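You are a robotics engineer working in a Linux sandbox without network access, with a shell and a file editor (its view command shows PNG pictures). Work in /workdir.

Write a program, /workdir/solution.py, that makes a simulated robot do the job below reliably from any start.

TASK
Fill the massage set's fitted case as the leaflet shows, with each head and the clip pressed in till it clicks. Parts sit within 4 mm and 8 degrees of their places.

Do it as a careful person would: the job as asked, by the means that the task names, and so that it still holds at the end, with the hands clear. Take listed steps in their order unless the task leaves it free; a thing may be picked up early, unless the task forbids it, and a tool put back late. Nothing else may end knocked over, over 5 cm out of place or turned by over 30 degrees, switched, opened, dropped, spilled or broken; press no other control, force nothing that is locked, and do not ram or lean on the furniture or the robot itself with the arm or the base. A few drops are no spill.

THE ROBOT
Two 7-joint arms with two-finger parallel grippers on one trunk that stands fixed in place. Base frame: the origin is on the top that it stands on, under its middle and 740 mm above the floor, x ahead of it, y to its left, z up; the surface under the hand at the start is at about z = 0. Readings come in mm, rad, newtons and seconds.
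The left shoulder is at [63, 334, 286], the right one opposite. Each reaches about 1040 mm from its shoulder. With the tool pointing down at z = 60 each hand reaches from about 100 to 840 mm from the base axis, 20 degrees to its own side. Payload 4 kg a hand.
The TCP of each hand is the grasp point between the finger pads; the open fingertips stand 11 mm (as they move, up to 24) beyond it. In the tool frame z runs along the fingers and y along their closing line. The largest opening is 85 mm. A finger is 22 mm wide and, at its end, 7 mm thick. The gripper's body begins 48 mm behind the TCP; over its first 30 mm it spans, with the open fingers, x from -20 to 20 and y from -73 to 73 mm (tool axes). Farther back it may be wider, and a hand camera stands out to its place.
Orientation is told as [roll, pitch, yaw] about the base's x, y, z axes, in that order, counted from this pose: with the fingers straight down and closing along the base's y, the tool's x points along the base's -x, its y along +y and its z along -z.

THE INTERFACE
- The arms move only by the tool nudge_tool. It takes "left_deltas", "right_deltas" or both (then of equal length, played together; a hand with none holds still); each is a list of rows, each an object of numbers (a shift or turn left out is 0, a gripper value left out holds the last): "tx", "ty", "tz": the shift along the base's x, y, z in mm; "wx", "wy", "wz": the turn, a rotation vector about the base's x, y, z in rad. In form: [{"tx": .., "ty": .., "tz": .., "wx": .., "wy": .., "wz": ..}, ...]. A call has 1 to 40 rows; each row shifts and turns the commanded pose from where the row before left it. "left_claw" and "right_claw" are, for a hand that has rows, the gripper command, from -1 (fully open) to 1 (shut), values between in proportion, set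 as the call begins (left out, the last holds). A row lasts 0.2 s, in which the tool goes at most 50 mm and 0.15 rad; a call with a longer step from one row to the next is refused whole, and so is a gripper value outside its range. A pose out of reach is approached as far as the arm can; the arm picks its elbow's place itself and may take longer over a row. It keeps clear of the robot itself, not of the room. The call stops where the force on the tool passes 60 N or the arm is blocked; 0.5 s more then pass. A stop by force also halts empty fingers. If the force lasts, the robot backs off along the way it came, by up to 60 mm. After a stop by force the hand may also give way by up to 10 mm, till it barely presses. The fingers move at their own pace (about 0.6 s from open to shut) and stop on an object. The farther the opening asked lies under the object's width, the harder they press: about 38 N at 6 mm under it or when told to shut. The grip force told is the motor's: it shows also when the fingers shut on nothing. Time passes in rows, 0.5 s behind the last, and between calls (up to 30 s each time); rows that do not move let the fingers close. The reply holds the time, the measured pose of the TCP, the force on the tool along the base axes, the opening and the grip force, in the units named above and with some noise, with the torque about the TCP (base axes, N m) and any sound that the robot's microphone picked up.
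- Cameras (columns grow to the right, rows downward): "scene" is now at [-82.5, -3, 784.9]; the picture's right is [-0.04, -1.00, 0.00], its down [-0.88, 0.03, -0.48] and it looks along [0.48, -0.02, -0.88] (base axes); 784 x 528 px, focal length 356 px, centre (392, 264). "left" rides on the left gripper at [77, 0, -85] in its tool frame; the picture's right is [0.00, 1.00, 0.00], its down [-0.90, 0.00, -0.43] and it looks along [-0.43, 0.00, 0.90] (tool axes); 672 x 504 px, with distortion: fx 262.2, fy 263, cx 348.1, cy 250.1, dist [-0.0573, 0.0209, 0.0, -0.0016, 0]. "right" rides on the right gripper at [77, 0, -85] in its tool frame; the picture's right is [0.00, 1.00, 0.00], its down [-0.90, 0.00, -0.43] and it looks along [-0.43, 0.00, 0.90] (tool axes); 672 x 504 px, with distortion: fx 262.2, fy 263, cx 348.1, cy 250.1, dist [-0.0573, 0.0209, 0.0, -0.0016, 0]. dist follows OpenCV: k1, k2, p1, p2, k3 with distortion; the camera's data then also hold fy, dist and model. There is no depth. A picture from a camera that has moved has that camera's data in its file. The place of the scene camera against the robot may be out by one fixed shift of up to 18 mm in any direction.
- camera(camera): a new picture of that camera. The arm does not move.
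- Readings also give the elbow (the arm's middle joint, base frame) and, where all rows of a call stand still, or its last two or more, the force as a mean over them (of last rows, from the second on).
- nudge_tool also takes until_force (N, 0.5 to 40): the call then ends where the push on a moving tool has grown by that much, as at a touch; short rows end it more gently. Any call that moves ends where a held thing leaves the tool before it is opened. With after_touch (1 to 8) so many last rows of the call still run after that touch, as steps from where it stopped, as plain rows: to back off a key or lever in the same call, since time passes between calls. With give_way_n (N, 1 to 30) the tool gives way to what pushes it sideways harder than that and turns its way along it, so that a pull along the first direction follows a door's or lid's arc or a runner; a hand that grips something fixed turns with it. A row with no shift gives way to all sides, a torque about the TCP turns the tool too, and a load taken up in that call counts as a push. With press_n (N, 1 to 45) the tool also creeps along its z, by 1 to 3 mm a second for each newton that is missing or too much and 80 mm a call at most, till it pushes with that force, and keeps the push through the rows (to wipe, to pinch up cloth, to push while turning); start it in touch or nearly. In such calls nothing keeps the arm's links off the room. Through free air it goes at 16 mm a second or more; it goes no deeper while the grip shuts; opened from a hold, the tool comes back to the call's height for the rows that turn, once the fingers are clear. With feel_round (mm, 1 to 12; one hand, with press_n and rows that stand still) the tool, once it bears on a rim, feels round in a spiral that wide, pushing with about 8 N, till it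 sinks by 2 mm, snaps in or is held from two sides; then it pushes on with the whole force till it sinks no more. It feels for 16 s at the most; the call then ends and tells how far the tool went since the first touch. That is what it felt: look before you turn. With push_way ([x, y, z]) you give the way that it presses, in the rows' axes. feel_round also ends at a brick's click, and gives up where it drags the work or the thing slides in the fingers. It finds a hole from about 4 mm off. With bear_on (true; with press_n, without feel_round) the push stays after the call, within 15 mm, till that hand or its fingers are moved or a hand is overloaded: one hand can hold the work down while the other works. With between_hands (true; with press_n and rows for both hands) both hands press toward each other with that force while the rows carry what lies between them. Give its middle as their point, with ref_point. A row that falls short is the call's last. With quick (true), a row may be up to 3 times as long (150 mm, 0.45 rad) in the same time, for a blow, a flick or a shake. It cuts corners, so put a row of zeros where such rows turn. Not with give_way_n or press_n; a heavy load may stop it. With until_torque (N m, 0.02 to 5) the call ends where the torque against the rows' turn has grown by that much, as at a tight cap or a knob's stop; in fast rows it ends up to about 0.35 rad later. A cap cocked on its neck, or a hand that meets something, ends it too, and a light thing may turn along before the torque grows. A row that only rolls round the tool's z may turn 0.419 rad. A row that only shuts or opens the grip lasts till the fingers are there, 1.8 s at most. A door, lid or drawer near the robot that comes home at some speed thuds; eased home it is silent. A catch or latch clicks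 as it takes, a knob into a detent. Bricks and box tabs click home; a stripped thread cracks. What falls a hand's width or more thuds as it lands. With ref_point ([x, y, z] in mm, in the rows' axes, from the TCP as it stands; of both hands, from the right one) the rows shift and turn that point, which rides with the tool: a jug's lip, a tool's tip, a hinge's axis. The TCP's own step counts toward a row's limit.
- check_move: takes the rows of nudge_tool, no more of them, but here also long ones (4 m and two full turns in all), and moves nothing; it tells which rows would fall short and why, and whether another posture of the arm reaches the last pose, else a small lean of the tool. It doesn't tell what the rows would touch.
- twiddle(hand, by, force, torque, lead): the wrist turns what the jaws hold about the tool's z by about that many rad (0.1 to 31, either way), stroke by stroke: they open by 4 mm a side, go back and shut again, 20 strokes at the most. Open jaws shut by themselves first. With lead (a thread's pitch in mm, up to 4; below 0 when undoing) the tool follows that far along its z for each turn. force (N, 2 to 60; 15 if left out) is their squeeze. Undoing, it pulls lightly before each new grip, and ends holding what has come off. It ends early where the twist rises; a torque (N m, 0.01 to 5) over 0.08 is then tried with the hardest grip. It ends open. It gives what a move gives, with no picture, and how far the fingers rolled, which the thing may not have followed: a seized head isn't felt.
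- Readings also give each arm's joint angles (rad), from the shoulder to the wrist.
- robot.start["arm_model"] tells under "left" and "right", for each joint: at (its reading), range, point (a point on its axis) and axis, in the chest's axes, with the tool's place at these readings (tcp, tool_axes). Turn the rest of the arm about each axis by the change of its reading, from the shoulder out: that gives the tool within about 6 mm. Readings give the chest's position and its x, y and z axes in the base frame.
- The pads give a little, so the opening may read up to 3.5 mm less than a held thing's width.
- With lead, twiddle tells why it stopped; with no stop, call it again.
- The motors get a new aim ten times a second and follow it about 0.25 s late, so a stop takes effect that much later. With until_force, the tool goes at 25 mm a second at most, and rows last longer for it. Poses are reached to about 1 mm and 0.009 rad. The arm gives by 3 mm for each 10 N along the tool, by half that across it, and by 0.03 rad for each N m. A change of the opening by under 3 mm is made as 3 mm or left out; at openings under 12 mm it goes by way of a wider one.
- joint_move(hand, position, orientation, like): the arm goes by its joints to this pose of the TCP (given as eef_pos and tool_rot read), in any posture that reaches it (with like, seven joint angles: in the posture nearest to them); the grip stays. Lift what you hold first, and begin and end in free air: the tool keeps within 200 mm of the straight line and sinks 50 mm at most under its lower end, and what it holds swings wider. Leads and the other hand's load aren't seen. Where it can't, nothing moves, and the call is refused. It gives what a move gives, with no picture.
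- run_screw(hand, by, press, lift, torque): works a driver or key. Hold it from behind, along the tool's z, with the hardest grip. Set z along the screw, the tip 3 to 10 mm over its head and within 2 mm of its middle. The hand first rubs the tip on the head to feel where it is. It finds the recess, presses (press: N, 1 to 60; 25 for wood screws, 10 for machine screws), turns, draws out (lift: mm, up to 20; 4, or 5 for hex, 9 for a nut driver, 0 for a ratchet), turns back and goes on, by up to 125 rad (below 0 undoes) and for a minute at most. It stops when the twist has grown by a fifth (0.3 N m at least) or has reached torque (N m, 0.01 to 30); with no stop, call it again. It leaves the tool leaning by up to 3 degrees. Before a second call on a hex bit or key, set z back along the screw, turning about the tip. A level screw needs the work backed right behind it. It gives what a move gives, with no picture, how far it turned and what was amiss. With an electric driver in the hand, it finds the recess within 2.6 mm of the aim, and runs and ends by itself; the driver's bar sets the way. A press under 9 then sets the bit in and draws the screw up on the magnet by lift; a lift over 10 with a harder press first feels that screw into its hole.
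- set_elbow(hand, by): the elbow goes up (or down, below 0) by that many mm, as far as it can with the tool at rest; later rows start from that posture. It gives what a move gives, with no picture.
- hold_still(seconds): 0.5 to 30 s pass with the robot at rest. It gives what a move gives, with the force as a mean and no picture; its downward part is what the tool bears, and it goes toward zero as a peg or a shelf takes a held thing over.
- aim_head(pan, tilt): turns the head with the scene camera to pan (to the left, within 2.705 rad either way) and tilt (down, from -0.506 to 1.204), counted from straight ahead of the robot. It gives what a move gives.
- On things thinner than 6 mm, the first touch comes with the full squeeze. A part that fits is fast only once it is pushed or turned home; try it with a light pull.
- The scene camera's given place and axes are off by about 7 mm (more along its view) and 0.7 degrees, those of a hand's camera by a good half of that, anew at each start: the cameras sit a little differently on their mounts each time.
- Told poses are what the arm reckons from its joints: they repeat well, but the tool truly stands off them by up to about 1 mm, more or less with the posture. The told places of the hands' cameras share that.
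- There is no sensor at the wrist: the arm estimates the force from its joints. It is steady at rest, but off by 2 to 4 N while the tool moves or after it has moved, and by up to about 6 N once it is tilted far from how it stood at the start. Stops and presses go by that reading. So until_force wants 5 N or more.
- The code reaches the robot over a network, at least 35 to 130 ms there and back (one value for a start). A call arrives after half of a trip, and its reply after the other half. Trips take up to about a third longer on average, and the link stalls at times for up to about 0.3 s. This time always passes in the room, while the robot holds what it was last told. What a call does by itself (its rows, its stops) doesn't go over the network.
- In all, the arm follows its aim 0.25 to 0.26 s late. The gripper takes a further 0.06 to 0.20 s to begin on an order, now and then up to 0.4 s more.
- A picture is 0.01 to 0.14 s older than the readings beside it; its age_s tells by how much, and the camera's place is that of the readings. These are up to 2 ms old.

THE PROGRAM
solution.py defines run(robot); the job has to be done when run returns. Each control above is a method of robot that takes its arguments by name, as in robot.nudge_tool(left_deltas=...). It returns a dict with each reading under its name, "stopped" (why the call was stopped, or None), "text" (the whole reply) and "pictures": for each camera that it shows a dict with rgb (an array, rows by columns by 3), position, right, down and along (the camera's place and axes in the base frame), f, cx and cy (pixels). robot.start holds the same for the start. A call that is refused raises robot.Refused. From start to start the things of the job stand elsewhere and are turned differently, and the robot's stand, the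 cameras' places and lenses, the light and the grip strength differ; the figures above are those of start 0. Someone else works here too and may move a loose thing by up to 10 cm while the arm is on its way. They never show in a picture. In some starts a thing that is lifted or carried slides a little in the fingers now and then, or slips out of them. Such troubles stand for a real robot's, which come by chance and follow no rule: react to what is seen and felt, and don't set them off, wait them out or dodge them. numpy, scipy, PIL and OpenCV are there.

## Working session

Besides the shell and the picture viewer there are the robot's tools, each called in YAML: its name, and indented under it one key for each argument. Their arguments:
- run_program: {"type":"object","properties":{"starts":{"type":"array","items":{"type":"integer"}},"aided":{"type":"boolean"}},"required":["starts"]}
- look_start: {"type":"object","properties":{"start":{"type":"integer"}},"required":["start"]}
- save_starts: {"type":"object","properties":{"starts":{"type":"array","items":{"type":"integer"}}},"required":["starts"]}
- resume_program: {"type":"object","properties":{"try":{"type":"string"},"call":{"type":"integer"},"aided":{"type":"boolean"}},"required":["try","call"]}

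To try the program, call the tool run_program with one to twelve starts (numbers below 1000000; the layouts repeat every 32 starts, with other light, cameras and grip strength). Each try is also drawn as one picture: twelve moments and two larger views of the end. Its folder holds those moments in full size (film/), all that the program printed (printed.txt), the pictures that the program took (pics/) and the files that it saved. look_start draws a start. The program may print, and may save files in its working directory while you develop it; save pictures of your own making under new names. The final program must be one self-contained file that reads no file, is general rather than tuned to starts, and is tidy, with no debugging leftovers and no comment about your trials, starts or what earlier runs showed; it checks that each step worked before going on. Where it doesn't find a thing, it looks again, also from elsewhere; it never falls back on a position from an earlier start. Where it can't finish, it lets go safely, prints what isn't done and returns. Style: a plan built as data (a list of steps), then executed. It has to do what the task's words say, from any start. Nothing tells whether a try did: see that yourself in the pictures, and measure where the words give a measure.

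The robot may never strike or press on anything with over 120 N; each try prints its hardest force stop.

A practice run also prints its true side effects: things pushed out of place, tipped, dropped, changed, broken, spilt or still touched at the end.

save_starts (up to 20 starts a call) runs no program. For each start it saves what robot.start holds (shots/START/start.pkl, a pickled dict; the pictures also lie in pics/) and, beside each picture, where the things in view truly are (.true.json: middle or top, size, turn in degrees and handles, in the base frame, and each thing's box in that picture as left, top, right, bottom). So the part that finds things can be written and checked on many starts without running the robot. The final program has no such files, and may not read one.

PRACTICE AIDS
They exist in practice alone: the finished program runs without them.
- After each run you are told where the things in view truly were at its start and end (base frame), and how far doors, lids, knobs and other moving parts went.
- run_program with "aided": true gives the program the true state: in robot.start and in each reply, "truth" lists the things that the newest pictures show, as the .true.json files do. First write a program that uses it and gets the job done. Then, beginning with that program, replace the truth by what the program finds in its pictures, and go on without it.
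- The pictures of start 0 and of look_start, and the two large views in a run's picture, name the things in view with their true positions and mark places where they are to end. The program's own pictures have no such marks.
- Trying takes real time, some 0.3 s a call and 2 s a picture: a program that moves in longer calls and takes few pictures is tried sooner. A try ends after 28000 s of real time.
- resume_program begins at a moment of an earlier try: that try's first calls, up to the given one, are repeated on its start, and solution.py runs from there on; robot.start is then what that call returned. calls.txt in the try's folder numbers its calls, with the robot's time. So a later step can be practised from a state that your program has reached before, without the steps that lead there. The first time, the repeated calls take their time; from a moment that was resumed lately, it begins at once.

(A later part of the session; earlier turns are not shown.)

```bash
cd /workdir && cat src/2_models.py && cat src/5_finding.py
```

```text
# ---------------------------------------------------------------------------- the things

RIM, FOAM_TOP, FLOOR = 30.0, 28.0, 12.0  # the heights of the case's rim, its foam and its pockets' floors
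# A piece's colour is a hue in degrees, DARK or WHITE. A METAL piece shows only by its outline,
# and a PLAIN one is not looked for.
DARK, WHITE, METAL, PLAIN = "dark", "white", "metal", "plain"
UPRIGHT, ON_ITS_SIDE, ON_EDGE, UPSIDE_DOWN = np.eye(4), turn("y", 90), turn("x", 90), turn("y", 180)


def lathe(*profile):
    """The convex solid got by turning the (radius, z) pairs about z."""
    a = np.linspace(0, 2 * np.pi, 32, endpoint=False)
    return np.vstack([np.c_[r * np.cos(a), r * np.sin(a), np.full(len(a), z)] for r, z in profile])


def block(x, y, z, rounding=0.0):
    corners = np.array(list(product(x, y, z)), float)
    if not rounding:
        return corners
    outward = np.sign(corners - corners.mean(0))
    ways = unit(np.array([w for w in product((0, 1, 2), repeat=3) if any(w)], float))
    return (corners[:, None] + rounding * outward[:, None] * (ways - 1)).reshape(-1, 3)


def painted(colour, *solids):
    return [(solid, colour) for solid in solids]


@dataclass
class Grip:
    """A way to hold a part, in its frame: the pads close along `across` on the point `at`."""
    at: tuple
    across: tuple
    width: float
    depth: float  # how far the fingertips reach past that point
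    rolls: bool = False  # round there, so that the fingers may come from any side
    cost: float = 0  # for a grip that is only second best


@dataclass
class Part:
    """A part in its own frame: z points up as it sits in the case, from its lowest point."""
    pieces: list  # convex solids with their colours, the most telling one first
    place: np.ndarray  # in the case's frame
    turns: int  # how many turns about z look the same; 0 if it is round
    top_grips: list  # from above when it is upright
    side_grips: list = field(default_factory=list)  # when it lies on its side
    rests: list = field(default_factory=lambda: [UPRIGHT])  # how it can lie, the usual way first
    tops: list = field(default_factory=list)  # where a fingertip feels whether it is right down

    def __post_init__(self):
        self.cloud = np.vstack([solid for solid, _ in self.pieces])
        self.middle = (self.cloud.min(0) + self.cloud.max(0)) / 2
        self.size = np.linalg.norm(self.cloud - self.middle, axis=1).max()
        self.boxes = [box(*zip(solid.min(0), solid.max(0))) for solid, _ in self.pieces]
        self.skin = np.vstack([b.skin(14) for b in self.boxes])
        self.colours = list(dict.fromkeys(c for _, c in self.pieces if c not in (METAL, PLAIN)))

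    def resting(self, xy, yaw, rest, level=0.0):
        """Its pose with the middle over xy, lying on a surface at that level."""
        T = turn("z", yaw) @ rest @ pose(-self.middle)
        return shift(xy[0], xy[1], level - carry(T, self.cloud)[:, 2].min()) @ T

    def alike(self, T):
        """The poses that look the same as T."""
        n = self.turns or 8
        return [T @ turn("z", 360 * k / n) for k in range(n)]


def head(hole, colour, tilt, width, solids, breadth=None):
    """A head that is round, or else `width` thick and `breadth` wide; it lies tilted by `tilt`."""
    stem = lathe((8.6, 0), (10, 1.4), (10, 31))
    length = max(solid[:, 2].max() for solid in solids)
    return Part(painted(colour, stem, *solids), shift(-153 + 51 * hole, 82, FLOOR) @ turn("z", 90),
                turns=2 if breadth else 0,
                top_grips=[Grip((0, 0, 44), (1, 0, 0), width, 14)],
                side_grips=[Grip((0, 0, 10), (0, 1, 0), 20, 11, rolls=True),
                            Grip((0, 0, 10), (1, 0, 0), 20, 11, rolls=True),
                            Grip((0, 0, 43), (0, 1, 0), breadth or width, 9, rolls=not breadth, cost=5),
                            Grip((0, 0, length / 2), (0, 0, 1), length, 9, cost=6)],
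                rests=[turn("y", 90 - tilt), UPRIGHT, ON_EDGE if breadth else UPSIDE_DOWN])


def along(axis, solid, x=0, y=0, z=0):
    """A turned solid laid along x or y."""
    return carry(shift(x, y, z) @ (turn("y", 90) if axis == "x" else turn("x", -90)), solid)


PRONG = lathe((6, 38), (6, 59), (2.8, 66))
PARTS = {
    "gun": Part(
        painted(DARK, along("x", lathe((19, -77.5), (24, -73), (24, 29)), y=48, z=24),
                along("x", lathe((24, 37), (24, 50), (16, 62)), y=48, z=24),
                along("y", lathe((19, -60), (19, 40)), x=-32.5, z=24),
                along("y", lathe((24, -72), (24, -60)), x=-32.5, z=24))
        + painted(94, along("x", lathe((24, 29), (24, 37)), y=48, z=24))
        + painted(METAL, along("x", lathe((12, 62), (12, 77.5)), y=48, z=24)),
        shift(-80.7, -28, FLOOR), 1,  # 1 mm back, as only its rear end is tapered
        top_grips=[Grip((-32.5, 7, 24), (1, 0, 0), 38, 5, rolls=True),
                   Grip((3, 48, 24), (0, 1, 0), 48, 5, rolls=True)],
        tops=[(-60, 48, 48), (45, 48, 48), (-32.5, -66, 48)]),
    "clip": Part(
        painted(178, block((-10, 10), (-41, 41), (45, 54)), block((-10, 10), (-41, -33), (0, 54)),
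                block((-10, 10), (33, 41), (0, 54))),
        shift(-112.1, -45, FLOOR) @ turn("z", 90), 2,
        top_grips=[Grip((0, 0, 50), (1, 0, 0), 20, 3)],
        side_grips=[Grip((0, -37, 16), (0, 1, 0), 8, 7), Grip((0, 37, 16), (0, 1, 0), 8, 7),
                    Grip((0, 0, 49.5), (0, 0, 1), 9, 7, cost=1),
                    Grip((0, -37, 16), (1, 0, 0), 20, 7, cost=1), Grip((0, 37, 16), (1, 0, 0), 20, 7, cost=1)],
        rests=[ON_ITS_SIDE, UPRIGHT, UPSIDE_DOWN, ON_EDGE]),
    "ball": head(0, DARK, 12, 38, [lathe(*[(19 * np.sin(a), 47 - 19 * np.cos(a))
                                           for a in np.linspace(0.1, 3.1, 18)])]),
    "flat": head(1, 218, 12, 36, [lathe((11, 30), (18, 37), (18, 50), (16, 52))]),
    "bullet": head(2, 23, 0, 24, [lathe((12, 30), (12, 46), (10.7, 53), (8, 60), (2, 68))]),
    "fork": head(3, 103, -2.5, 18, [block((-9, 9), (-18, 18), (30, 44), 4), PRONG + (0, 12, 0),
                                    PRONG - (0, 12, 0)], breadth=36),
    "cushion": head(4, 2, 0, 35, [lathe((11, 30), (17.5, 35), (17.5, 42)), lathe((15, 42), (15, 46)),
                                  lathe((17.5, 46), (17.5, 53), (8, 58))]),
    "wedge": head(5, 46, 0, 22, [np.vstack([block((-11, 11), (-11, 11), (30, 30)),
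                                            block((-11, 11), (-17, 17), (36, 47)),
                                            block((-2, 2), (-17, 17), (66, 66))])], breadth=34),
    "dome": head(6, 270, 9, 30, [lathe((11, 30), (15, 34), (15, 44), (7, 51))]),
    "battery": Part(
        painted(DARK, block((-17.25, 17.25), (-46, 46), (0, 35), 6)), shift(41, -49, FLOOR), 2,
        top_grips=[Grip((0, y, 27), (1, 0, 0), 35, 8, cost=abs(y) / 6) for y in (0, -20, 20)],
        tops=[(0, -33, 35), (0, 33, 35)]),
    "charger": Part(
        painted(WHITE, block((-22.5, 22.5), (-14.5, 14.5), (0, 45), 3))
        + painted(METAL, *[lathe((2, 45), (2, 64)) + (x, 0, 0) for x in (-9.5, 9.5)]),
        shift(125, -78, FLOOR), 2,
        top_grips=[Grip((0, 0, 35), (0, 1, 0), 29, 12), Grip((0, 0, 35), (1, 0, 0), 45, 12)],
        side_grips=[Grip((0, 0, 9), (0, 1, 0), 29, 9), Grip((0, 0, 9), (1, 0, 0), 45, 9)],
        rests=[UPRIGHT, ON_EDGE, ON_ITS_SIDE], tops=[(0, 0, 64)]),
    "bottle": Part(
        painted(25, lathe((16, 43), (16, 47), (10, 59)), lathe((16, 0), (16, 13)))
        + painted(DARK, lathe((9.7, 59), (9.7, 75))) + painted(PLAIN, lathe((16, 13), (16, 43))),
        shift(125, -5, FLOOR), 0,
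        top_grips=[Grip((0, 0, 38), (1, 0, 0), 32, 14)],
        side_grips=[Grip((0, 0, 10), (0, 1, 0), 32, 10, rolls=True)],
        rests=[UPRIGHT, ON_ITS_SIDE], tops=[(0, 0, 75)]),
}


def rectangle(x, y, width, height):
    return np.array([(-1, -1), (1, -1), (1, 1), (-1, 1)]) * (width / 2, height / 2) + (x, y)


def circle(x, y, radius):
    a = np.linspace(0, 2 * np.pi, 24, endpoint=False)
    return np.c_[x + radius * np.cos(a), y + radius * np.sin(a)]


# The light foam's outline and its dark pockets, in the case's frame.
FOAM = rectangle(0, 0, 372, 222)
POCKETS = [circle(-153 + 51 * k, 82, 10.4) for k in range(7)] + [
    np.array([(-159, -5.5), (-137.7, -5.5), (-137.7, -101.6), (-86.6, -101.6), (-86.6, -5.5),
              (-0.5, -5.5), (-0.5, 45.6), (-159, 45.6)]),
    rectangle(41, -49.1, 38.2, 95.2), rectangle(125.1, -78.1, 48.1, 32), circle(125.1, -5, 17.2),
    rectangle(-149.2, -45.1, 9.2, 21.2), rectangle(-75.1, -45.1, 9.2, 21.2)]
CASE_BOX = box((-190, 190), (-115, 115), (0, RIM))
CASE_DARKS = [box(*zip(patch.min(0), patch.max(0)), (FOAM_TOP - 1, FOAM_TOP))
              for patch in (*POCKETS[:7], POCKETS[7][1:5], POCKETS[7][[0, 6]], *POCKETS[8:])]
CASE_DARKS += [box((s * 186, s * 190), (-115, 115), (0, RIM)) for s in (-1, 1)]
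CASE_DARKS += [box((-190, 190), (s * 111, s * 115), (0, RIM)) for s in (-1, 1)]


def foam_edges():
    """Points on the foam's edges, and the ways from them into the foam."""
    points, ways = [], []
    for corners, side in [(FOAM, -1)] + [(pocket, 1) for pocket in POCKETS]:
        for a, b in zip(corners, np.roll(corners, -1, 0)):
            length = np.linalg.norm(b - a)
            shares = np.linspace(3 / length, 1 - 3 / length, int(length / 6) + 1) if length > 7 else [0.5]
            for share in shares:
                points.append((*(a + share * (b - a)), FOAM_TOP))
                ways.append((side * (b[1] - a[1]) / length, side * (a[0] - b[0]) / length, 0))
    return np.array(points), np.array(ways)


FOAM_EDGES = foam_edges()

# A leaflet's face leans back from its foot, which lies along y; its stand is behind it.
LEAN = turn("y", 27)
LEAFLET_BOX = box((0, 130), (-212, 212), (0, 300)).moved(LEAN)
_RUN = np.linspace(-0.92, 0.92, 16)
LEAFLET_EDGES = (
    carry(LEAN, [(0, 210 * y, 148.5 * (1 + z)) for t in _RUN for y, z in ((t, -1), (t, 1), (-1, t), (1, t))]),
    carry(LEAN, [(0, 0, 1), (0, 0, -1), (0, 1, 0), (0, -1, 0)] * len(_RUN)))


# ---------------------------------------------------------------------------- finding things

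GRID = 4  # the spacing of a grid over the table
XS, YS = np.arange(-100, 860, GRID), np.arange(-860, 900, GRID)


def lay_out(view, images, level, xs=XS, ys=YS):
    """The view's images as seen from straight above, on a grid at that level."""
    pixels = view.project(np.stack(np.meshgrid(xs, ys, [level], indexing="ij"), -1)[:, :, 0])
    return [sample(image, pixels) for image in images]


@lru_cache(None)
def case_pattern(yaw):
    """The case from above, on the grid: light foam within a dark rim and around dark pockets."""
    def draw(image, corners, value):
        fine = corners @ turn("z", yaw)[:2, :2].T * 2 / GRID + 116.5
        cv2.fillPoly(image, [np.round(16 * fine[:, ::-1]).astype(np.int32)], value, shift=4)

    pattern, inside = np.zeros((2, 232, 232), np.float32)
    draw(inside, rectangle(0, 0, 382, 232), 1)
    draw(pattern, FOAM, 1)
    for pocket in POCKETS:
        draw(pattern, pocket, 0)
    pattern = inside * (pattern - smooth(pattern, 8) / np.maximum(smooth(inside, 8), 1e-3))
    return cv2.resize(pattern, (116, 116), interpolation=cv2.INTER_AREA)


def find_case(view, others=(), near=None):
    """The case's fit in the view: anywhere, or turned much like the pose `near` and close to it."""
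    light, seen = lay_out(view, [np.log(view.grey + 0.05), view.clear(others)], FOAM_TOP)
    light = seen * np.clip(light - smooth(light * seen, 4) / (smooth(seen, 4) + 1e-3), -0.25, 0.25)
    yaws, allowed = range(0, 360, 3), 1
    if near is not None:
        yaws = round(yaw_of(near) / 3) * 3 + np.arange(-3, 4, 3)
        allowed = np.hypot(XS[:, None] - near[0, 3], YS - near[1, 3]) < 50
    guesses = []
    for yaw in yaws:
        score = cv2.filter2D(light, -1, case_pattern(yaw % 360), borderType=cv2.BORDER_CONSTANT) * allowed
        i, j = np.unravel_index(score.argmax(), score.shape)
        guesses.append((score[i, j], XS[i], YS[j], yaw))
    _, x, y, yaw = max(guesses)
    return fit_case(shift(x, y) @ turn("z", yaw), [view], others, slack=SEEN_ASKEW)


def calibrate(case, views):
    """The case's pose, and how each camera truly sits against its told pose, from the case's edges."""
    cameras = sorted({view.camera for view in views})
    slack = [[30, 30, 0.05, 2e-4, 2e-4, 0.1]]
    slack += [[20 if camera == "scene" else 6] * 3 + [0.012] * 3 for camera in cameras]
    slack += [[0.6] * 3 + [0.0015] * 3] * len(views)
    stiffness = 1 / np.ravel(slack) ** 2
    moved = np.zeros((len(slack), 6))
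    for _ in range(3):
        normal, pull = np.diag(stiffness), -stiffness * moved.ravel()
        here = case @ twist(moved[0])
        for k, view in enumerate(views):
            blocks = [1 + cameras.index(view.camera), 1 + len(cameras) + k]
            view.eye = view.told @ twist(moved[blocks].sum(0))
            seen = fit_case(here, [view], slack=SEEN_ASKEW) if moved.any() else find_case(view, near=here)
            if seen.good():
                edges = case_edges(seen.pose, view, 2)
                slopes = np.zeros((len(edges.points), len(slack), 6))
                slopes[:, 0], slopes[:, blocks] = edges.slopes(here), -edges.slopes(view.eye)[:, None]
                offsets = edges.offsets + slopes[:, 0] @ untwist(inverse(here) @ seen.pose)
                slopes = slopes.reshape(len(offsets), -1)
                weighted = slopes.T * edges.weights(2) * 4
                normal, pull = normal + weighted @ slopes, pull + weighted @ offsets
        moved += np.linalg.solve(normal, pull).reshape(-1, 6)
    fixes = {camera: twist(moved[1 + k]) for k, camera in enumerate(cameras)}
    for view in views:
        view.eye = view.told @ fixes[view.camera]
    return levelled(case @ twist(moved[0])), fixes


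def find_leaflets(views, earlier):
    """The poses of the leaflets that stand at the back of the table; the `earlier` ones are tried too."""
    feet = np.array(list(product(range(400, 660, 10), range(-1200, 520, 10), (-3, 0, 3))), float)
    turns = Rotation.from_euler("z", feet[:, 2], degrees=True).as_matrix().transpose(0, 2, 1)
    border, inward = (v[np.arange(len(v)) // 4 % 2 == 0] for v in LEAFLET_EDGES)
    inner, outer = ((border + s * inward) @ turns + (feet * (1, 1, 0))[:, None] for s in (7, -7))
    contrast, seen = 0, 1
    for view in views:
        light, clear = np.log(cv2.dilate(view.grey, np.ones((3, 3))) + 0.05), view.clear()
        near, far = view.project(inner), view.project(outer)
        both = sample(clear, near) * sample(clear, far)
        contrast, seen = contrast + both * np.clip(sample(light, near) - sample(light, far), -0.15, 0.15), seen + both
    found = []
    for _ in range(2):
        def vacant(y):
            return np.all([np.abs(y - leaflet.pose[1, 3]) > 430 for leaflet in found], 0)
        score, guesses = (contrast / seen).sum(1) + 10 * vacant(feet[:, 1]), [T for T in earlier if vacant(T[1, 3])]
        for _ in range(9):
            x, y, yaw = feet[score.argmax()]
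            score[(np.abs(feet - (x, y, yaw)) < (15, 25, 1)).all(1)] = -np.inf
            guesses.append(shift(x, y) @ turn("z", yaw))
        slack = ON_A_SURFACE * (1, 1, 1, 1, 1, 0.2)
        fits = [fit(leaflet_edges, T, views, T, slack, (9, 7, 5, 3, 3)) for T in guesses]
        found.append(max(fits, key=lambda leaflet: leaflet.share * leaflet.count))
    return [leaflet.pose for k, leaflet in enumerate(found) if k == 0 or leaflet.good(0.45, 15)]


def find_walls(views, others):
    """The x of the back wall and the y of the left one, from the dark seams at their feet."""
    depth, weight = np.zeros((2, 2, len(XS), len(YS)))
    for view in views:
        light, seen = lay_out(view, [np.log(view.grey + 0.05), view.clear(others)], 0)
        seen = cv2.erode(seen, np.ones((9, 9)))
        for axis in (0, 1):
            beside = np.minimum(np.roll(light, 4, axis), np.roll(light, -4, axis))
            depth[axis] += seen * np.clip(beside - light, -0.05, 0.15)
            weight[axis] += seen
    back = np.sum(depth[0], 1) / (np.sum(weight[0], 1) + 150)
    x = XS[np.argmax(back * (XS > 600))]
    rows = XS < x
    left = np.sum(depth[1][rows], 0) / (np.sum(weight[1][rows], 0) + 60)
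    return x, YS[np.argmax(left * (YS > 400))]


def showing(points, colour):
    """The corners of that portion of a piece that shows its colour: white is bright only on top."""
    return points[points[:, 2] > points[:, 2].max() - 2] if colour == WHITE else points


def stencils(part, T, eye, spot, pitch, half):
    """For each of the part's colours, weights that are high on its image and low just around it.

    The image is the one cast from the eye onto a level grid, centred on the spot.
    """
    def draw(points, shade):
        cast = eye + (points - eye) * (spot[2] - eye[2]) / np.minimum(points[:, 2:] - eye[2], -1)
        cells = np.round(16 * ((cast - spot)[:, 1::-1] / pitch + half)).astype(np.int32)
        cv2.fillConvexPoly(paint, cv2.convexHull(cells), shade, shift=4)

    paint = np.zeros((2 * half + 1,) * 2, np.uint8)
    solids = [(carry(T, solid), colour) for solid, colour in part.pieces]
    for points, colour in sorted(solids, key=lambda s: -np.linalg.norm(s[0].mean(0) - eye)):
        if colour in part.colours:
            draw(showing(points, colour), part.colours.index(colour) + 2)
        else:
            draw(points, 0 if WHITE in part.colours else 1)  # it is darker than white, else of no known shade
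    ring = (cv2.dilate(paint, np.ones((5, 5))) > 0) & (paint == 0)
    rim = cv2.erode(paint, np.ones((5, 5))) == 0
    inside = [(paint == k + 2) * (1 + 2 * rim) for k in range(len(part.colours))]
    return [(own / (own.sum() + 2) - ring / (ring.sum() + 1)).astype(np.float32) for own in inside]


class Search:
    """Looks for parts in a set of views, past the things that are known already."""

    def __init__(self, views, others):
        self.views, self.others = views, others
        self.clear = [view.clear(others) for view in views]

    def agreed(self, colour, level):
        """On the grid: which share of the views that see a cell show the colour there, and their number."""
        shown, seen = np.sum([lay_out(view, [view.mask(colour) * clear, clear], level)
                              for view, clear in zip(self.views, self.clear)], 0)
        return shown / np.maximum(seen, 0.7), seen

    def find(self, part, rests, level, measure, where):
        """The part's likeliest pose, lying at that level in one of those ways, as (worth, pose or None).

        `where` tells whether a spot comes into question, and `measure` fits the part to the views.
        """
        usual = part.resting((0, 0), 0, rests[0], level)
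        solid, colour = part.pieces[0]
        share = self.agreed(colour, showing(carry(usual, solid), colour)[:, 2].mean())[0]
        share = smooth(share, part.size / 4 / GRID) - 0.7 * smooth(share, part.size * 0.8 / GRID)
        peaks = np.argwhere((share > 0.12) & (share == cv2.dilate(share, np.ones((11, 11)))))
        spots = []
        for i, j in sorted(peaks, key=lambda cell: -share[tuple(cell)]):
            spot = np.array([XS[i], YS[j], carry(usual, part.middle)[2]])
            if where(spot) and all(np.linalg.norm(spot - other) > 25 for other in spots):
                spots.append(spot)
        guesses = [guess for spot in spots[:30] for guess in self.match(part, rests, spot, level)]
        best = (0, None)
        for k, (score, T, views) in enumerate(sorted(guesses, key=lambda guess: -guess[0])[:6]):
            middle = pose(carry(T, part.middle))
            for yaw in (0, -12, 12) if k < 2 else (0,):
                found = measure(part, middle @ turn("z", yaw) @ inverse(middle) @ T, views, reaches=FROM_AFAR)
                worth = min(score, 0.9) * found.share * found.count / (found.count + 80)
                if worth > max(best[0], 0.1) and found.good(0.4, 20):
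                    best = worth, found.pose
                if found.good(0.8):
                    break
        return best

    def match(self, part, rests, spot, level):
        """The best (score, pose, views) for each way of resting near that spot."""
        pitch = part.size / 18
        half, reach = 30, 12
        ticks = pitch * np.arange(-half - reach, half + reach + 1)
        patches = []
        for view, clear in zip(self.views, self.clear):
            seen, *masks = lay_out(view, [clear, *map(view.mask, part.colours)], spot[2],
                                   spot[0] + ticks, spot[1] + ticks)
            ray = view.eye[:3, 3] - spot
            worth = seen[half:-half, half:-half].mean() ** 2 * min(view.focus[0] * ray[2] / (ray @ ray), 0.8)
            if worth > 0.04:
                patches.append((worth, view, [(mask - 0.5) * seen for mask in masks], seen))
        patches = sorted(patches, key=lambda patch: -patch[0])[:4]
        best = []
        for rest in rests if patches else ():
            guesses = []
            for yaw in range(0, 360, 12):
                T = part.resting(spot, yaw, rest, level)
                score, total = 0, 0
                for worth, view, masks, seen in patches:
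                    for mask, stencil in zip(masks, stencils(part, T, view.eye[:3, 3], spot, pitch, half)):
                        score += worth * cv2.matchTemplate(mask, stencil, cv2.TM_CCORR)
                        total += worth * (0.1 + 0.45 * np.sum(np.abs(stencil) * seen[reach:-reach, reach:-reach]))
                i, j = np.unravel_index(score.argmax(), score.shape)
                guesses.append((score[i, j] / total, shift((i - reach) * pitch, (j - reach) * pitch) @ T))
            best.append((*max(guesses, key=lambda guess: guess[0]), [patch[1] for patch in patches]))
        return best

    def clutter(self):
        """Boxes around whatever else the views agree to stand on the table."""
        boxes = []
        for level, top in ((12, 32), (40, 62), (65, 90)):
            share, seen = self.agreed(None, level)
            there = cv2.morphologyEx(np.uint8((share > 0.75) & (seen > 1.5)), cv2.MORPH_CLOSE, np.ones((5, 5)))
            cells = np.argwhere(there)
            points = np.c_[XS[cells[:, 0]], YS[cells[:, 1]], np.full(len(cells), 12)]
            for b in (*self.others, *STAND):
                there[tuple(cells[b.distance(points) < 14].T)] = 0
            for outline in cv2.findContours(there, cv2.RETR_EXTERNAL, cv2.CHAIN_APPROX_SIMPLE)[0]:
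                (i, j), sides, yaw = cv2.minAreaRect(np.ascontiguousarray(outline[:, 0, ::-1]))
                if min(sides) * GRID > 8:
                    frame = shift(XS[0] + i * GRID, YS[0] + j * GRID, top / 2) @ turn("z", yaw)
                    boxes.append(Box(frame, np.r_[np.array(sides) * GRID / 2 + 4, top / 2]))
        return boxes


def sight(view, points, others):
    """How well the view shows each point on the table, from 0 to 1."""
    rays = view.eye[:3, 3] - points
    sharpness = view.focus[0] * rays[:, 2] ** 2 / np.linalg.norm(rays, axis=1) ** 3
    return view.sees(points, others, grow=5) * np.minimum(sharpness / 0.5, 1)
```

```bash
cd /workdir && cat drops.py; cat t_again.py; cat tmp/g2.py; cat build.sh; cat b.sh
```

```text
# ======================================================================== forced drops (practice only)
_adv, _co = Job.advance, Job.carry_out
def _advance(self, action, name):
    if not hasattr(self, 'dropped'):
        self.dropped = set(); self.rng = np.random.default_rng(int(abs(self.case[0, 3] * 1000)))
        self.dropped = {n for n in PARTS if self.rng.random() > 0.6}
    arm = next((a for a in self.arms.values() if a.load), None)
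    if arm and name not in self.dropped and not self.way_out:
        self.dropped.add(name)
        for _ in range(20):
            p = carry(self.case, (self.rng.uniform(-200, 200), self.rng.uniform(-125, 125), 155))
            T = pose(p, arm.tool[:3, :3])
            found = list(self.vantages(arm, [T]))
            if found:
                self.travel(arm, found[0][1])
                self.set_fingers(arm, OPEN); self.set_fingers(arm, 0); self.look('scene'); self.look(arm.side)
                t = _tru(name)
                print(f'DROPPED {name} at', carry(inverse(self.case), p)[:2].round(), '->', carry(inverse(self.case), t['centre']).round(), 'tilt', t['tilt'])
                break
    _adv(self, action, name)
def _carry_out(self, action, name):
    try: _co(self, action, name)
    except DeadEnd as e:
        print('DEAD:', e); self.stand_down()
Job.advance, Job.carry_out = _advance, _carry_out
# t_again.py FOLDER name first last : search_for on the logged views
from lib import *
import pickle
def state(f,name,a,b):
    R=Replay(f); j=Job(R); rec=pickle.load(open(R.f+'/rec.pkl','rb')); V=[]; S=[]; T={}; T0={}
    end=min(n for n,k,_,r in R.log if k in('nudge_tool','check_move'))
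    for i,(n,nm,kw,r) in enumerate(R.log):
        if n>b: break
        if 'refused' in r: continue
        if 'left_eef_pos' in r:
            for arm in j.arms.values(): arm.read(r)
        for t in r.get('truth') or []: T[t['name']]=t; T0.setdefault(t['name'],t)
        if r.get('pictures') and (n<end-3 or n>=a):
            for cam,p in R.get(i)['pictures'].items(): v=j.view(cam,p); v.n=n; (V if n>=a else S).append(v)
    j.case=j.find_case_anew([v for v in S if v.camera=='scene'])[0]; j.take_bearings(S[:3],12); j.take_bearings(S,0)
    for v in V: v.eye=v.told@j.fixes[v.camera]
    for n,p in PARTS.items():
        t=tname(T,n)
        if n!=name and t: j.poses[n]=j.place_of(n) if np.linalg.norm(carry(j.place_of(n),p.middle)-t['centre'])<6 else true_pose(n,t)
    P0={}
    for n,p in PARTS.items():
        t=tname(T0,n)
        if t: P0[n]=true_pose(n,t)
    j.clutter=Search(S,j.scenery()+[b.moved(P) for n,P in P0.items() for b in PARTS[n].boxes]).clutter(); j.taken.add(name)
    return j,V,tname(T,name)
if __name__=='__main__':
    f,name,a=sys.argv[1],sys.argv[2],int(sys.argv[3]); j,V,t=state(f,name,a,max(map(int,sys.argv[4:]))); print(t); p=PARTS[name]; ims=[]
    for b in map(int,sys.argv[4:]):
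        DEBUG.clear(); W=[v for v in V if v.n<=b]; t0=time.time(); w,T=j.search_for(name,W); print(b,'->',round(w,2),None if T is None else carry(T,p.middle),round(time.time()-t0),'s')
        for s,g in DEBUG: print('   ',round(s,2),round(g.share,2),g.count,carry(g.pose,p.middle).round(),round(angle_between(g.pose[:3,2],UP)))
    P=true_pose(name,t)
    for Q in (T,P):
        ims+=[overlay(p,Q,v,size=320) for v in sorted(W,key=lambda v:-sight(v,carry(Q,p.middle)[None],())[0])[:6]]
    montage(ims,6,'tmp/a.png')
import sys; sys.path.insert(0,'/workdir')
from t_again import *
j,V,t=state('038_start130','clip',107,161); p=PARTS['clip']
for b in (115,125,140,161):
    W=[v for v in V if v.n<=b]; w,T=j.search_for('clip',W); print(b,len(W),round(w,2),carry(T,p.middle),angle_between(T[:3,2],UP)); 
    if b==115: T0=T
m=carry(T,p.middle); B=sorted(V,key=lambda v:-sight(v,m[None],())[0])[:5]
montage([overlay(p,Q,v,size=340) for Q in (T0,T) for v in B],5,'tmp/a.png')
#!/bin/bash
# build.sh [final | extra files]
cd /workdir
if [ "$1" = final ]; then cat src/[0-9]*.py > solution.py; else cat src/[0-9]*.py "$@" dev.py > solution.py; fi
python -m py_compile solution.py && wc -l solution.py
#!/bin/bash
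python /workdir/brief.py "$@" | grep -v "^   [a-z]*\[[0-9]*: [LR][0-9]* x \(refused \)\?[LR][0-9]* \(refused \)\?\(snap \)\?b[0-9.]* \(round[^ ]* \)\?\(snap \)\?p24$" | grep -v "^   calls"
```

```bash
cd /workdir && cat src/3_vision.py | sed -n 1,330p
```

```text
# ---------------------------------------------------------------------------- pictures

class View:
    """A picture with its camera, and the boxes that stand in its way."""

    def __init__(self, picture, camera, fix, blockers):
        self.camera, self.blockers = camera, blockers
        self.told = camera_pose(picture)
        self.eye = self.told @ fix
        self.focus = np.array([picture["f"], picture.get("fy", picture["f"])], float)
        self.centre = np.array([picture["cx"], picture["cy"]], float)
        self.bend = np.array(picture.get("dist", np.zeros(5)), float)
        rgb = np.asarray(picture["rgb"], np.float32)
        some = rgb[::4, ::4].reshape(-1, 3) + 1
        some = some[some.mean(1) > 0.6 * np.percentile(some.mean(1), 80)]
        cast = np.median(some / some.mean(1, keepdims=True), 0) * np.median(some.mean(1))
        self.rgb = (rgb / cast).astype(np.float32)  # the table comes out near (1, 1, 1)
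        self.grey = smooth(self.rgb.mean(2), 0.6)

    def project(self, points):
        local = (np.asarray(points, float) - self.eye[:3, 3]) @ self.eye[:3, :3]
        x, y = (np.clip(local[..., k] / np.maximum(local[..., 2], 1), -4, 4) for k in (0, 1))
        k1, k2, p1, p2, k3 = self.bend
        r2 = x * x + y * y
        radial = 1 + r2 * (k1 + r2 * (k2 + r2 * k3))
        return np.stack([x * radial + 2 * p1 * x * y + p2 * (r2 + 2 * x * x),
                         y * radial + p1 * (r2 + 2 * y * y) + 2 * p2 * x * y], -1) * self.focus + self.centre

    def ground(self, pixels, level):
        """The points at that height that the pixels show."""
        flat = (np.asarray(pixels, float).reshape(-1, 1, 2) - self.centre) / self.focus
        flat = cv2.undistortPoints(flat, np.eye(3), self.bend).reshape(-1, 2)
        rays = np.c_[flat, np.ones(len(flat))] @ self.eye[:3, :3].T
        points = self.eye[:3, 3] + rays * ((level - self.eye[2, 3]) / np.minimum(rays[:, 2:], -1e-3))
        return points.reshape(np.shape(pixels)[:-1] + (3,))

    def scale(self, points):
        """Pixels for each mm at those points."""
        return self.focus[0] / np.maximum((points - self.eye[:3, 3]) @ self.eye[:3, 2], 1)

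    def sees(self, points, others=(), grow=1.5):
        pixels = self.project(points)
        seen = ((pixels > 3) & (pixels < np.array(self.grey.shape[::-1]) - 4)).all(-1)
        for b in (*self.blockers, *others):
            seen[seen] = ~b.hides(self.eye[:3, 3], points[seen], grow)
        return seen

    def clear(self, others=()):
        """A picture that is 1 where nothing known stands in front of the table."""
        height, width = self.grey.shape
        pixels = np.stack(np.meshgrid(np.arange(0, width, 4), np.arange(0, height, 4)), -1) + 1.5
        seen = self.sees(self.ground(pixels, 0), others, grow=3)
        return cv2.resize(seen.astype(np.float32), (width, height), interpolation=cv2.INTER_NEAREST)

    @lru_cache(16)
    def cues(self, colour):
        """Pictures of which at least one falls at the edge of a thing of that colour."""
        if colour == DARK:
            return [-self.grey]
        if colour == METAL:
            return [self.grey, -self.grey]
        rgb = smooth(self.rgb, 0.6)
        if colour == WHITE:  # it may be shaded, but it is always warmer than the foam
            return [self.grey, -self.grey, 1.5 * smooth(rgb[..., 0] - rgb[..., 2], 0.8)]
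        pure = cv2.cvtColor(np.float32([[[colour, 1, 1]]]), cv2.COLOR_HSV2RGB)[0, 0]
        way = unit(pure - pure.mean())
        aside = np.cross(way, unit(np.ones(3))).astype(np.float32)
        return [np.maximum(rgb @ way - 1.2 * np.abs(rgb @ aside), 0) * 1.6]

    @lru_cache(56)
    def mask(self, colour):
        """From 0 to 1, how surely each pixel has that colour; with None, any that isn't the table's."""
        hue, strength, value = cv2.split(cv2.cvtColor(smooth(self.rgb, 0.7), cv2.COLOR_RGB2HSV))
        if colour == WHITE:  # where the table is as bright, it still stands out from its own shaded sides
            pale = np.float32((strength < 0.2) & (self.mask(DARK) < 0.9))
            light, area = (cv2.blur(image, (self.window(45),) * 2) + 1e-3 for image in (self.grey * pale, pale))
            mask = np.clip((self.grey * area / light - 1.02) / 0.08, 0, 1) * pale
        elif colour == DARK:
            shade = value / self.backdrop()
            darkest = np.maximum(cv2.erode(shade, np.ones((self.window(20),) * 2)), 0.25)
            mask = np.clip((0.82 - shade) / 0.27, 0, 1) * (strength * value < 0.12)
            mask *= np.clip((darkest + 0.3 - shade) / 0.12, 0, 1)  # not the shadow around a dark thing
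        elif colour is None:
            mask = (self.mask(DARK) > 0.85) | ((strength > 0.3) & (value > 0.2))
        else:
            off = np.abs((hue - colour + 180) % 360 - 180)
            mask = (off < (11 if colour < 60 else 22)) & (strength > 0.3) & (strength * value > 0.07)
        return mask.astype(np.float32)

    def backdrop(self):
        """The usual brightness around each pixel."""
        small = np.clip(self.grey[::4, ::4] * 120, 0, 255).astype(np.uint8)
        usual = cv2.medianBlur(small, self.window(55)).astype(np.float32) / 120
        return cv2.resize(np.maximum(usual, 0.5), self.grey.shape[::-1])

    def window(self, span):
        """An odd number of pixels that covers about that span of mm on the table."""
        return int(span * self.focus[0] / max(self.eye[2, 3] - 40, 120) / 2) * 2 + 1


def smooth(image, sigma):
    return cv2.GaussianBlur(image, (0, 0), sigma)


def camera_pose(picture):
    axes = np.column_stack([picture[k] for k in ("right", "down", "along")])
    return pose(picture["position"], squared_up(axes))


def sample(image, pixels, how=cv2.INTER_LINEAR):
    if not np.size(pixels):
        return np.zeros(np.shape(pixels)[:-1], np.float32)
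    grid = np.asarray(pixels, np.float32).reshape(len(pixels), -1, 2)
    return cv2.remap(image, grid, None, how, borderMode=cv2.BORDER_REPLICATE).reshape(np.shape(pixels)[:-1])


def steps_along(images, pixels, ways, reach):
    """Where one of the images falls most steeply along each way: the offset, and by how much."""
    offsets = np.arange(-reach - 1.5, reach + 1.6, 0.25)
    spots = pixels[:, None] + ways[:, None] * offsets[:, None]
    lines = np.array([sample(image, spots, cv2.INTER_CUBIC) for image in images])
    fall = (lines[..., :-8] - lines[..., 8:]).max(0)
    offsets = offsets[4:-4]
    best = (fall * (1 - 0.4 * (offsets / reach) ** 2))[:, 1:-1].argmax(1) + 1
    rows = np.arange(len(best))
    for _ in range(2):
        best = np.clip(best + np.stack([fall[rows, best + k] for k in (-1, 0, 1)]).argmax(0) - 1,
                       1, len(offsets) - 2)
    a, b, c = (fall[rows, best + k] for k in (-1, 0, 1))
    return offsets[best] + 0.25 * np.clip(0.5 * (c - a) / np.maximum(2 * b - a - c, 1e-6), -1, 1), b


@dataclass
class Edges:
    """Points of a model's outline in one view, with how far outside them the true edge lies."""
    view: View
    points: np.ndarray
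    ways: np.ndarray
    offsets: np.ndarray
    falls: np.ndarray

    def slopes(self, frame):
        """How the offsets shrink as the model shifts and turns in that frame."""
        here = self.view.project(self.points)
        push = np.stack([((self.view.project(self.points + 0.1 * axis) - here) * self.ways).sum(1) * 10
                         for axis in frame[:3, :3].T], 1)
        return np.c_[push, np.cross(carry(inverse(frame), self.points), push)]

    def weights(self, reach):
        sure = np.clip((self.falls - 0.03) / 0.08, 0, 1)
        return sure / (1 + (self.offsets / max(0.3 * reach, 0.5)) ** 2) ** 1.5

    def matched(self):
        return (self.falls > 0.045) & (np.abs(self.offsets) < np.maximum(1.3, 0.6 * self.view.scale(self.points)))


def sheet_edges(border, normal, T, view, reach, others=()):
    """The edges of a light, flat sheet, given as points on its border and the ways inward."""
    points, inward, normal = carry(T, border[0]), border[1] @ T[:3, :3].T, T[:3, :3] @ normal
    seen = view.sees(points + 0.5 * normal, others, grow=3)
    points, inward = points[seen], inward[seen]
    pixels = view.project(points)
    edge = unit(view.project(points + 0.1 * np.cross(inward, normal)) - pixels)
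    ways = np.c_[edge[:, 1], -edge[:, 0]]
    ways *= np.sign(((pixels - view.project(points + 0.1 * inward)) * ways).sum(1))[:, None]
    return Edges(view, points, ways, *steps_along([view.grey], pixels, ways, reach))


case_edges = partial(sheet_edges, FOAM_EDGES, (0, 0, 1))
leaflet_edges = partial(sheet_edges, LEAFLET_EDGES, -LEAN[:3, 0])


def hulls(part, T, view):
    """Each piece's outline in the picture: its corners there and in space."""
    for solid, colour in part.pieces:
        points = carry(T, solid)
        pixels = view.project(points)
        order = cv2.convexHull(pixels.astype(np.float32), returnPoints=False)[:, 0]
        yield pixels[order], points[order], colour


def part_edges(part, T, view, reach, others=(), darks=()):
    """The part's outline, but for what the `others` hide and what is dark before the `darks`."""
    shapes = list(hulls(part, T, view))
    sides = [np.roll(pixels, -1, 0) - pixels for pixels, _, _ in shapes]
    normals = [unit(np.c_[side[:, 1], -side[:, 0]]) for side in sides]
    found = []
    for k, (pixels, corners, colour) in enumerate(shapes):
        if colour == PLAIN:
            continue
        run = np.r_[0, np.cumsum(np.linalg.norm(sides[k], axis=1) + 1e-9)]
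        marks = np.arange(0.5, run[-1], max(2.0, run[-1] / 150))
        side = np.searchsorted(run, marks) - 1
        share = ((marks - run[side]) / np.diff(run)[side])[:, None]
        points = corners[side] * (1 - share) + np.roll(corners, -1, 0)[side] * share
        spots, ways = view.project(points), normals[k][side]
        free = view.sees(points, others)
        if colour == DARK:
            free &= view.sees(10 * points - 9 * view.eye[:3, 3], darks)
        for j, (other, _, _) in enumerate(shapes):
            if j != k:
                free &= (((spots + 1.5 * ways)[:, None] - other) * normals[j]).sum(2).max(1) > 0.3
        found.append((points[free], ways[free], *steps_along(view.cues(colour), spots[free], ways[free], reach)))
    return Edges(view, *map(np.concatenate, zip(*found)))


@dataclass
class Fit:
    pose: np.ndarray
    total: int  # how many points of the outline are in sight
    count: int  # how many of them lie on an edge

    @property
    def share(self):
        return self.count / max(self.total, 1)

    def good(self, share=0.6, count=25):
        return self.share >= share and self.count >= count


def fit(edges_of, T, views, frame, slack, reaches, range_doubt=0.0):
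    """Moves a model from the pose T onto its edges in the views.

    It may shift (mm) and turn (degrees) by about `slack` along and about the axes of `frame`.
    Later views may stand off against the first by the arms' small errors, and the model's
    apparent size tells its distance from a camera to no better than `range_doubt` mm.
    """
    doubts = [np.diag(np.r_[slack[:3], np.radians(slack[3:])] ** 2)]
    for k, view in enumerate(views):
        ray = unit(carry(inverse(frame), view.eye[:3, 3]))
        doubts.append((0.9 if k else 0.02) ** 2 * np.eye(3) + range_doubt ** 2 * np.outer(ray, ray))
    stiffness = np.linalg.inv(block_diag(*doubts))
    moved = np.zeros(len(stiffness))

    def measure(reach):
        for view, off in zip(views, moved[6:].reshape(-1, 3)):
            yield edges_of(frame @ pose(off) @ twist(moved[:6]) @ inverse(frame) @ T, view, reach)

    for reach in reaches:
        normal, pull = stiffness, -stiffness @ moved
        for k, edges in enumerate(measure(reach)):
            slopes = np.zeros((len(edges.points), len(moved)))
            slopes[:, :6] = edges.slopes(frame @ pose(moved[:3]))
            slopes[:, 3 * k + 6:3 * k + 9] = slopes[:, :3]
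            weighted = slopes.T * edges.weights(reach)
            normal, pull = normal + weighted @ slopes, pull + weighted @ edges.offsets
        moved += np.linalg.solve(normal, pull)
    matched = np.concatenate([edges.matched() for edges in measure(2.5)])
    return Fit(frame @ twist(moved[:6]) @ inverse(frame) @ T, len(matched), matched.sum())


# How many pixels away an edge is looked for, round by round.
FROM_AFAR, FROM_NEARBY = (12, 10, 8, 6, 4, 3, 2, 2), (7, 5, 3, 2, 2)
ON_A_SURFACE = np.array([20, 20, 0.3, 0.1, 0.1, 20])
SEEN_ASKEW = np.array([20, 20, 10, 1, 1, 20])  # by a camera whose pose is not known well


def fit_case(case, views, others=(), slack=ON_A_SURFACE):
    return fit(partial(case_edges, others=others), case, views, case, slack, FROM_NEARBY)


def fit_part(part, T, views, others=(), darks=(), reaches=FROM_NEARBY, slack=ON_A_SURFACE, frame=None):
    frame = pose(carry(T, part.middle)) if frame is None else frame
    edges_of = partial(part_edges, part, others=others, darks=darks)
    found = fit(edges_of, T, views, frame, slack, reaches, range_doubt=2.5)
    if not part.turns:  # a round part's turn about its own axis doesn't show
        found.pose = found.pose @ turn("z", -yaw_of(inverse(T) @ found.pose))
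    return found
```

```bash
cd /workdir && cat src/4_arm.py | sed -n 1,140p; grep -n "def " src/6_cell.py
```

```text
# ---------------------------------------------------------------------------- the arms

DOWN = pose(axes=np.diag([-1.0, 1, -1]))  # the tool pointing straight down
OPEN = 85
STAND = [box((-28, 28), (-28, 28), (0, 20), 20), box((-100, 70), (-25, 25), (85, 105)),
         capsule((0, 0, 0), (0, 0, 85), 20), capsule((0, 0, 105), (-40, 0, 430), 20)]
STAND += [b for y in (-332, 332) for b in (capsule((60, y, 0), (60, y, 286), 48),
                                           capsule((60, y, 285), (60, y, 287), 68))]


def tip_reach(gap):
    """How far the fingertips stand beyond the TCP at that opening."""
    return min(24.0, np.sqrt(57.15 ** 2 - (gap / 2 - 4.9) ** 2) - 32.04)


@lru_cache(None)
def hand_boxes(gap):
    """The hand in the tool's frame: the four boxes of the fingers' ends come first."""
    tip, half = tip_reach(gap), gap / 2
    layers = [(11, half, half + 7, tip - 37.5, tip), (9, half + 7, half + 13, tip - 40, tip - 7),
              (18, half + 1, half + 34, tip - 58, tip - 36), (18, 20, 72, -92, tip - 50)]
    return [box((-x, x), (s * a, s * b), (low, high)) for x, a, b, low, high in layers for s in (-1, 1)] + [
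        box((-20, 20), (-42, 42), (-112, -48)), box((66, 102), (-15, 15), (-116, -76)),
        box((37, 75), (-15, 15), (-125, -100)), box((35, 88), (-46, 46), (-168, -122)),
        box((-57, -35), (-20, 20), (-122, -83))]


@lru_cache(None)
def hand_skin(gap):
    return np.vstack([b.skin(11 if k < 4 else 22) for k, b in enumerate(hand_boxes(gap))])


@dataclass
class Load:
    """A held part and its pose in the tool's frame."""
    name: str
    pose: np.ndarray
    width: float
    misses: tuple = ()  # the tool's poses at which it did not go in

    def boxes(self, tool):
        return [b.moved(tool @ self.pose) for b in PARTS[self.name].boxes]


class Arm:
    """One arm's kinematics, and its state as last read."""

    def __init__(self, side, start):
        model, chest = start["arm_model"][side], np.array(start["chest position"])
        self.side, self.sign = side, 1 if side == "left" else -1
        self.zero = np.array(model["at"])
        self.low, self.high = np.array(model["range"]).T
        self.points, self.axes = np.array(model["point"]) + chest, unit(np.array(model["axis"]))
        self.crosses = np.array([np.cross(np.eye(3), axis) for axis in self.axes])
        self.home = pose(np.array(model["tcp"]) + chest, squared_up(np.array(model["tool_axes"]).T))
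        self.load = None
        self.passed = []  # the postures from which it has set out
        self.read(start)
        self.aim = self.tool  # the commanded pose
        self.mount = inverse(self.tool) @ camera_pose(start["pictures"][side])

    def read(self, reply):
        axes = Rotation.from_euler("xyz", reply[f"{self.side}_tool_rot"]).as_matrix()
        self.tool = pose(reply[f"{self.side}_eef_pos"], axes) @ DOWN
        self.joints = np.array(reply[f"{self.side}_joint angles"])
        self.gap = float(reply[f"{self.side}_finger_gap"])

    def forward(self, joints):
        """For rows of joint angles: the tool's poses, and the joints' places and axes."""
        T = np.tile(np.eye(4), (len(joints), 1, 1))
        R, offset = T[:, :3, :3].copy(), T[:, :3, 3].copy()
        points, axes = np.zeros((2, len(joints), 7, 3))
        for k, cross in enumerate(self.crosses):
            points[:, k], axes[:, k] = R @ self.points[k] + offset, R @ self.axes[k]
            angle = (joints[:, k] - self.zero[k])[:, None, None]
            R = R @ (np.eye(3) + np.sin(angle) * cross + (1 - np.cos(angle)) * (cross @ cross))
            offset = points[:, k] - R @ self.points[k]
        T[:, :3, :3], T[:, :3, 3] = R, offset
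        return T @ self.home, points, axes

    def solve(self, target, joints, hold_swivel=False):
        """Moves each row of joint angles till the tool is at the target; tells which get there."""
        for _ in range(25):
            tools, points, axes = self.forward(joints)
            turns = Rotation.from_matrix(target[:3, :3] @ tools[:, :3, :3].transpose(0, 2, 1)).as_rotvec()
            miss = np.c_[(target[:3, 3] - tools[:, :3, 3]) / 400, turns]
            if np.abs(miss).max() < 5e-4:
                break
            J = np.concatenate([np.cross(axes, tools[:, None, :3, 3] - points) / 400, axes], 2)
            J[:, 2] *= not hold_swivel
            step = (J @ np.linalg.solve(J.transpose(0, 2, 1) @ J + 1e-4 * np.eye(6), miss[..., None]))[..., 0]
            joints = joints + step / np.maximum(np.abs(step).max(1, keepdims=True) / 0.6, 1)
        return joints, np.abs(miss).max(1) < 2e-3

    def postures(self, target):
        """Joint angles with the elbow up that put the tool at the target."""
        wrist = carry(target, (0, 0, -309)) - self.points[1]
        swivels = np.array([0, -0.4, 0.4, -0.8, 0.8, -1.25, 1.25])
        bearing = -np.arctan2(wrist[1], wrist[0])
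        seeds = np.array([(bearing - 0.7 * s, 0.4, s, 1.6, 0, 1.1, 0) for s in swivels])
        left = target[:3, :3].T @ self.forward(seeds)[0][:, :3, :3]
        seeds[:, 6] -= np.arctan2(left[:, 1, 0] - left[:, 0, 1], left[:, 0, 0] + left[:, 1, 1])
        joints, there = self.solve(target, seeds, hold_swivel=True)
        joints = (joints + np.pi) % (2 * np.pi) - np.pi
        return joints[there & (self.leeway(joints) > 0.06) & (joints[:, 1] > -0.9)]

    def leeway(self, joints):
        """How far the joints are from their limits."""
        return np.minimum(joints - self.low, self.high - joints).min(-1)

    def links(self, joints):
        """The tool's poses, and the links as (ends, other ends, radius)."""
        tools, points, axes = self.forward(joints)
        shoulder, elbow, wrist = points[:, 1], points[:, 3], points[:, 5]
        return tools, [(0.6 * shoulder + 0.4 * elbow, elbow, 48), (elbow, wrist, 44),
                       (elbow - 20 * axes[:, 3], elbow + 20 * axes[:, 3], 48),
                       (wrist - 10 * axes[:, 5], wrist + 10 * axes[:, 5], 42),
                       (wrist, (tools @ (0, 0, -135, 1))[:, :3], 38)]

    def boxes(self, joints=None, gap=None, load=None):
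        """The arm as it stands, or as it would with those joints, opening and load."""
        if joints is None:
            joints, gap, load = self.joints, self.gap, self.load
        tools, links = self.links(joints[None])
        tool = self.tool if joints is self.joints else tools[0]
        return ([capsule(a[0], b[0], radius) for a, b, radius in links]
                + [capsule(self.points[1], links[0][0][0], 48)]
                + [b.moved(tool) for b in hand_boxes(round(gap))] + (load.boxes(tool) if load else []))

    def room(self, joints, solids):
        """How far the links stay from the solids, for each row of joint angles."""
        links = self.links(joints)[1]
        counts = [int(np.linalg.norm(a[0] - b[0]) / 35) + 2 for a, b, _ in links]
        balls = [np.linspace(a, b, n, axis=1) for (a, b, _), n in zip(links, counts)]
        return clearance(np.concatenate(balls, 1), np.repeat([r for _, _, r in links], counts), solids)


def hand_room(tools, gap, solids, load=None):
    """How far the hand and its load stay from the solids, for each of the tool's poses."""
    skin = hand_skin(round(gap))
7:def rows_between(A, B, step):
14:def tucked(joints):
22:    def __init__(self, robot):
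34:    def other(self, arm):
37:    def parts(self, but=None):
40:    def darks(self, but=None):
46:    def place_of(self, name):
49:    def is_in_place(self, name):
52:    def over_case(self, point):
55:    def in_workplace(self, point):
59:    def scenery(self):
62:    def solids(self, but=None):
65:    def call(self, control, **arguments):
76:    def view(self, camera, picture):
81:    def look(self, camera):
84:    def foresee(self, arm, tool):
91:    def nudge(self, arm, rows, **options):
94:    def set_fingers(self, arm, opening):
98:    def slide(self, arm, target, step=30):
111:    def feel(self, arm, target, force=8, step=5):
118:    def room(self, arm, joints, solids):
122:    def path(self, arm, goal, solids):
139:        def free(a, b):
161:    def follow(self, arm, postures, splits=2):
177:    def park(self, arm, keep_free):
193:    def travel(self, arm, goal, beyond=(), meeting=False):
211:    def easiest(self, arm, tool, solids, room=15):
222:    def vantages(self, arm, tools):
233:    def find_case_anew(self, views):
244:    def take_bearings(self, views, margin):
254:    def circle(self, arm, middle, heights, most):
273:    def look_over(self, views, points, wanted, most):
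295:    def table_points(self):
301:    def survey(self):
```

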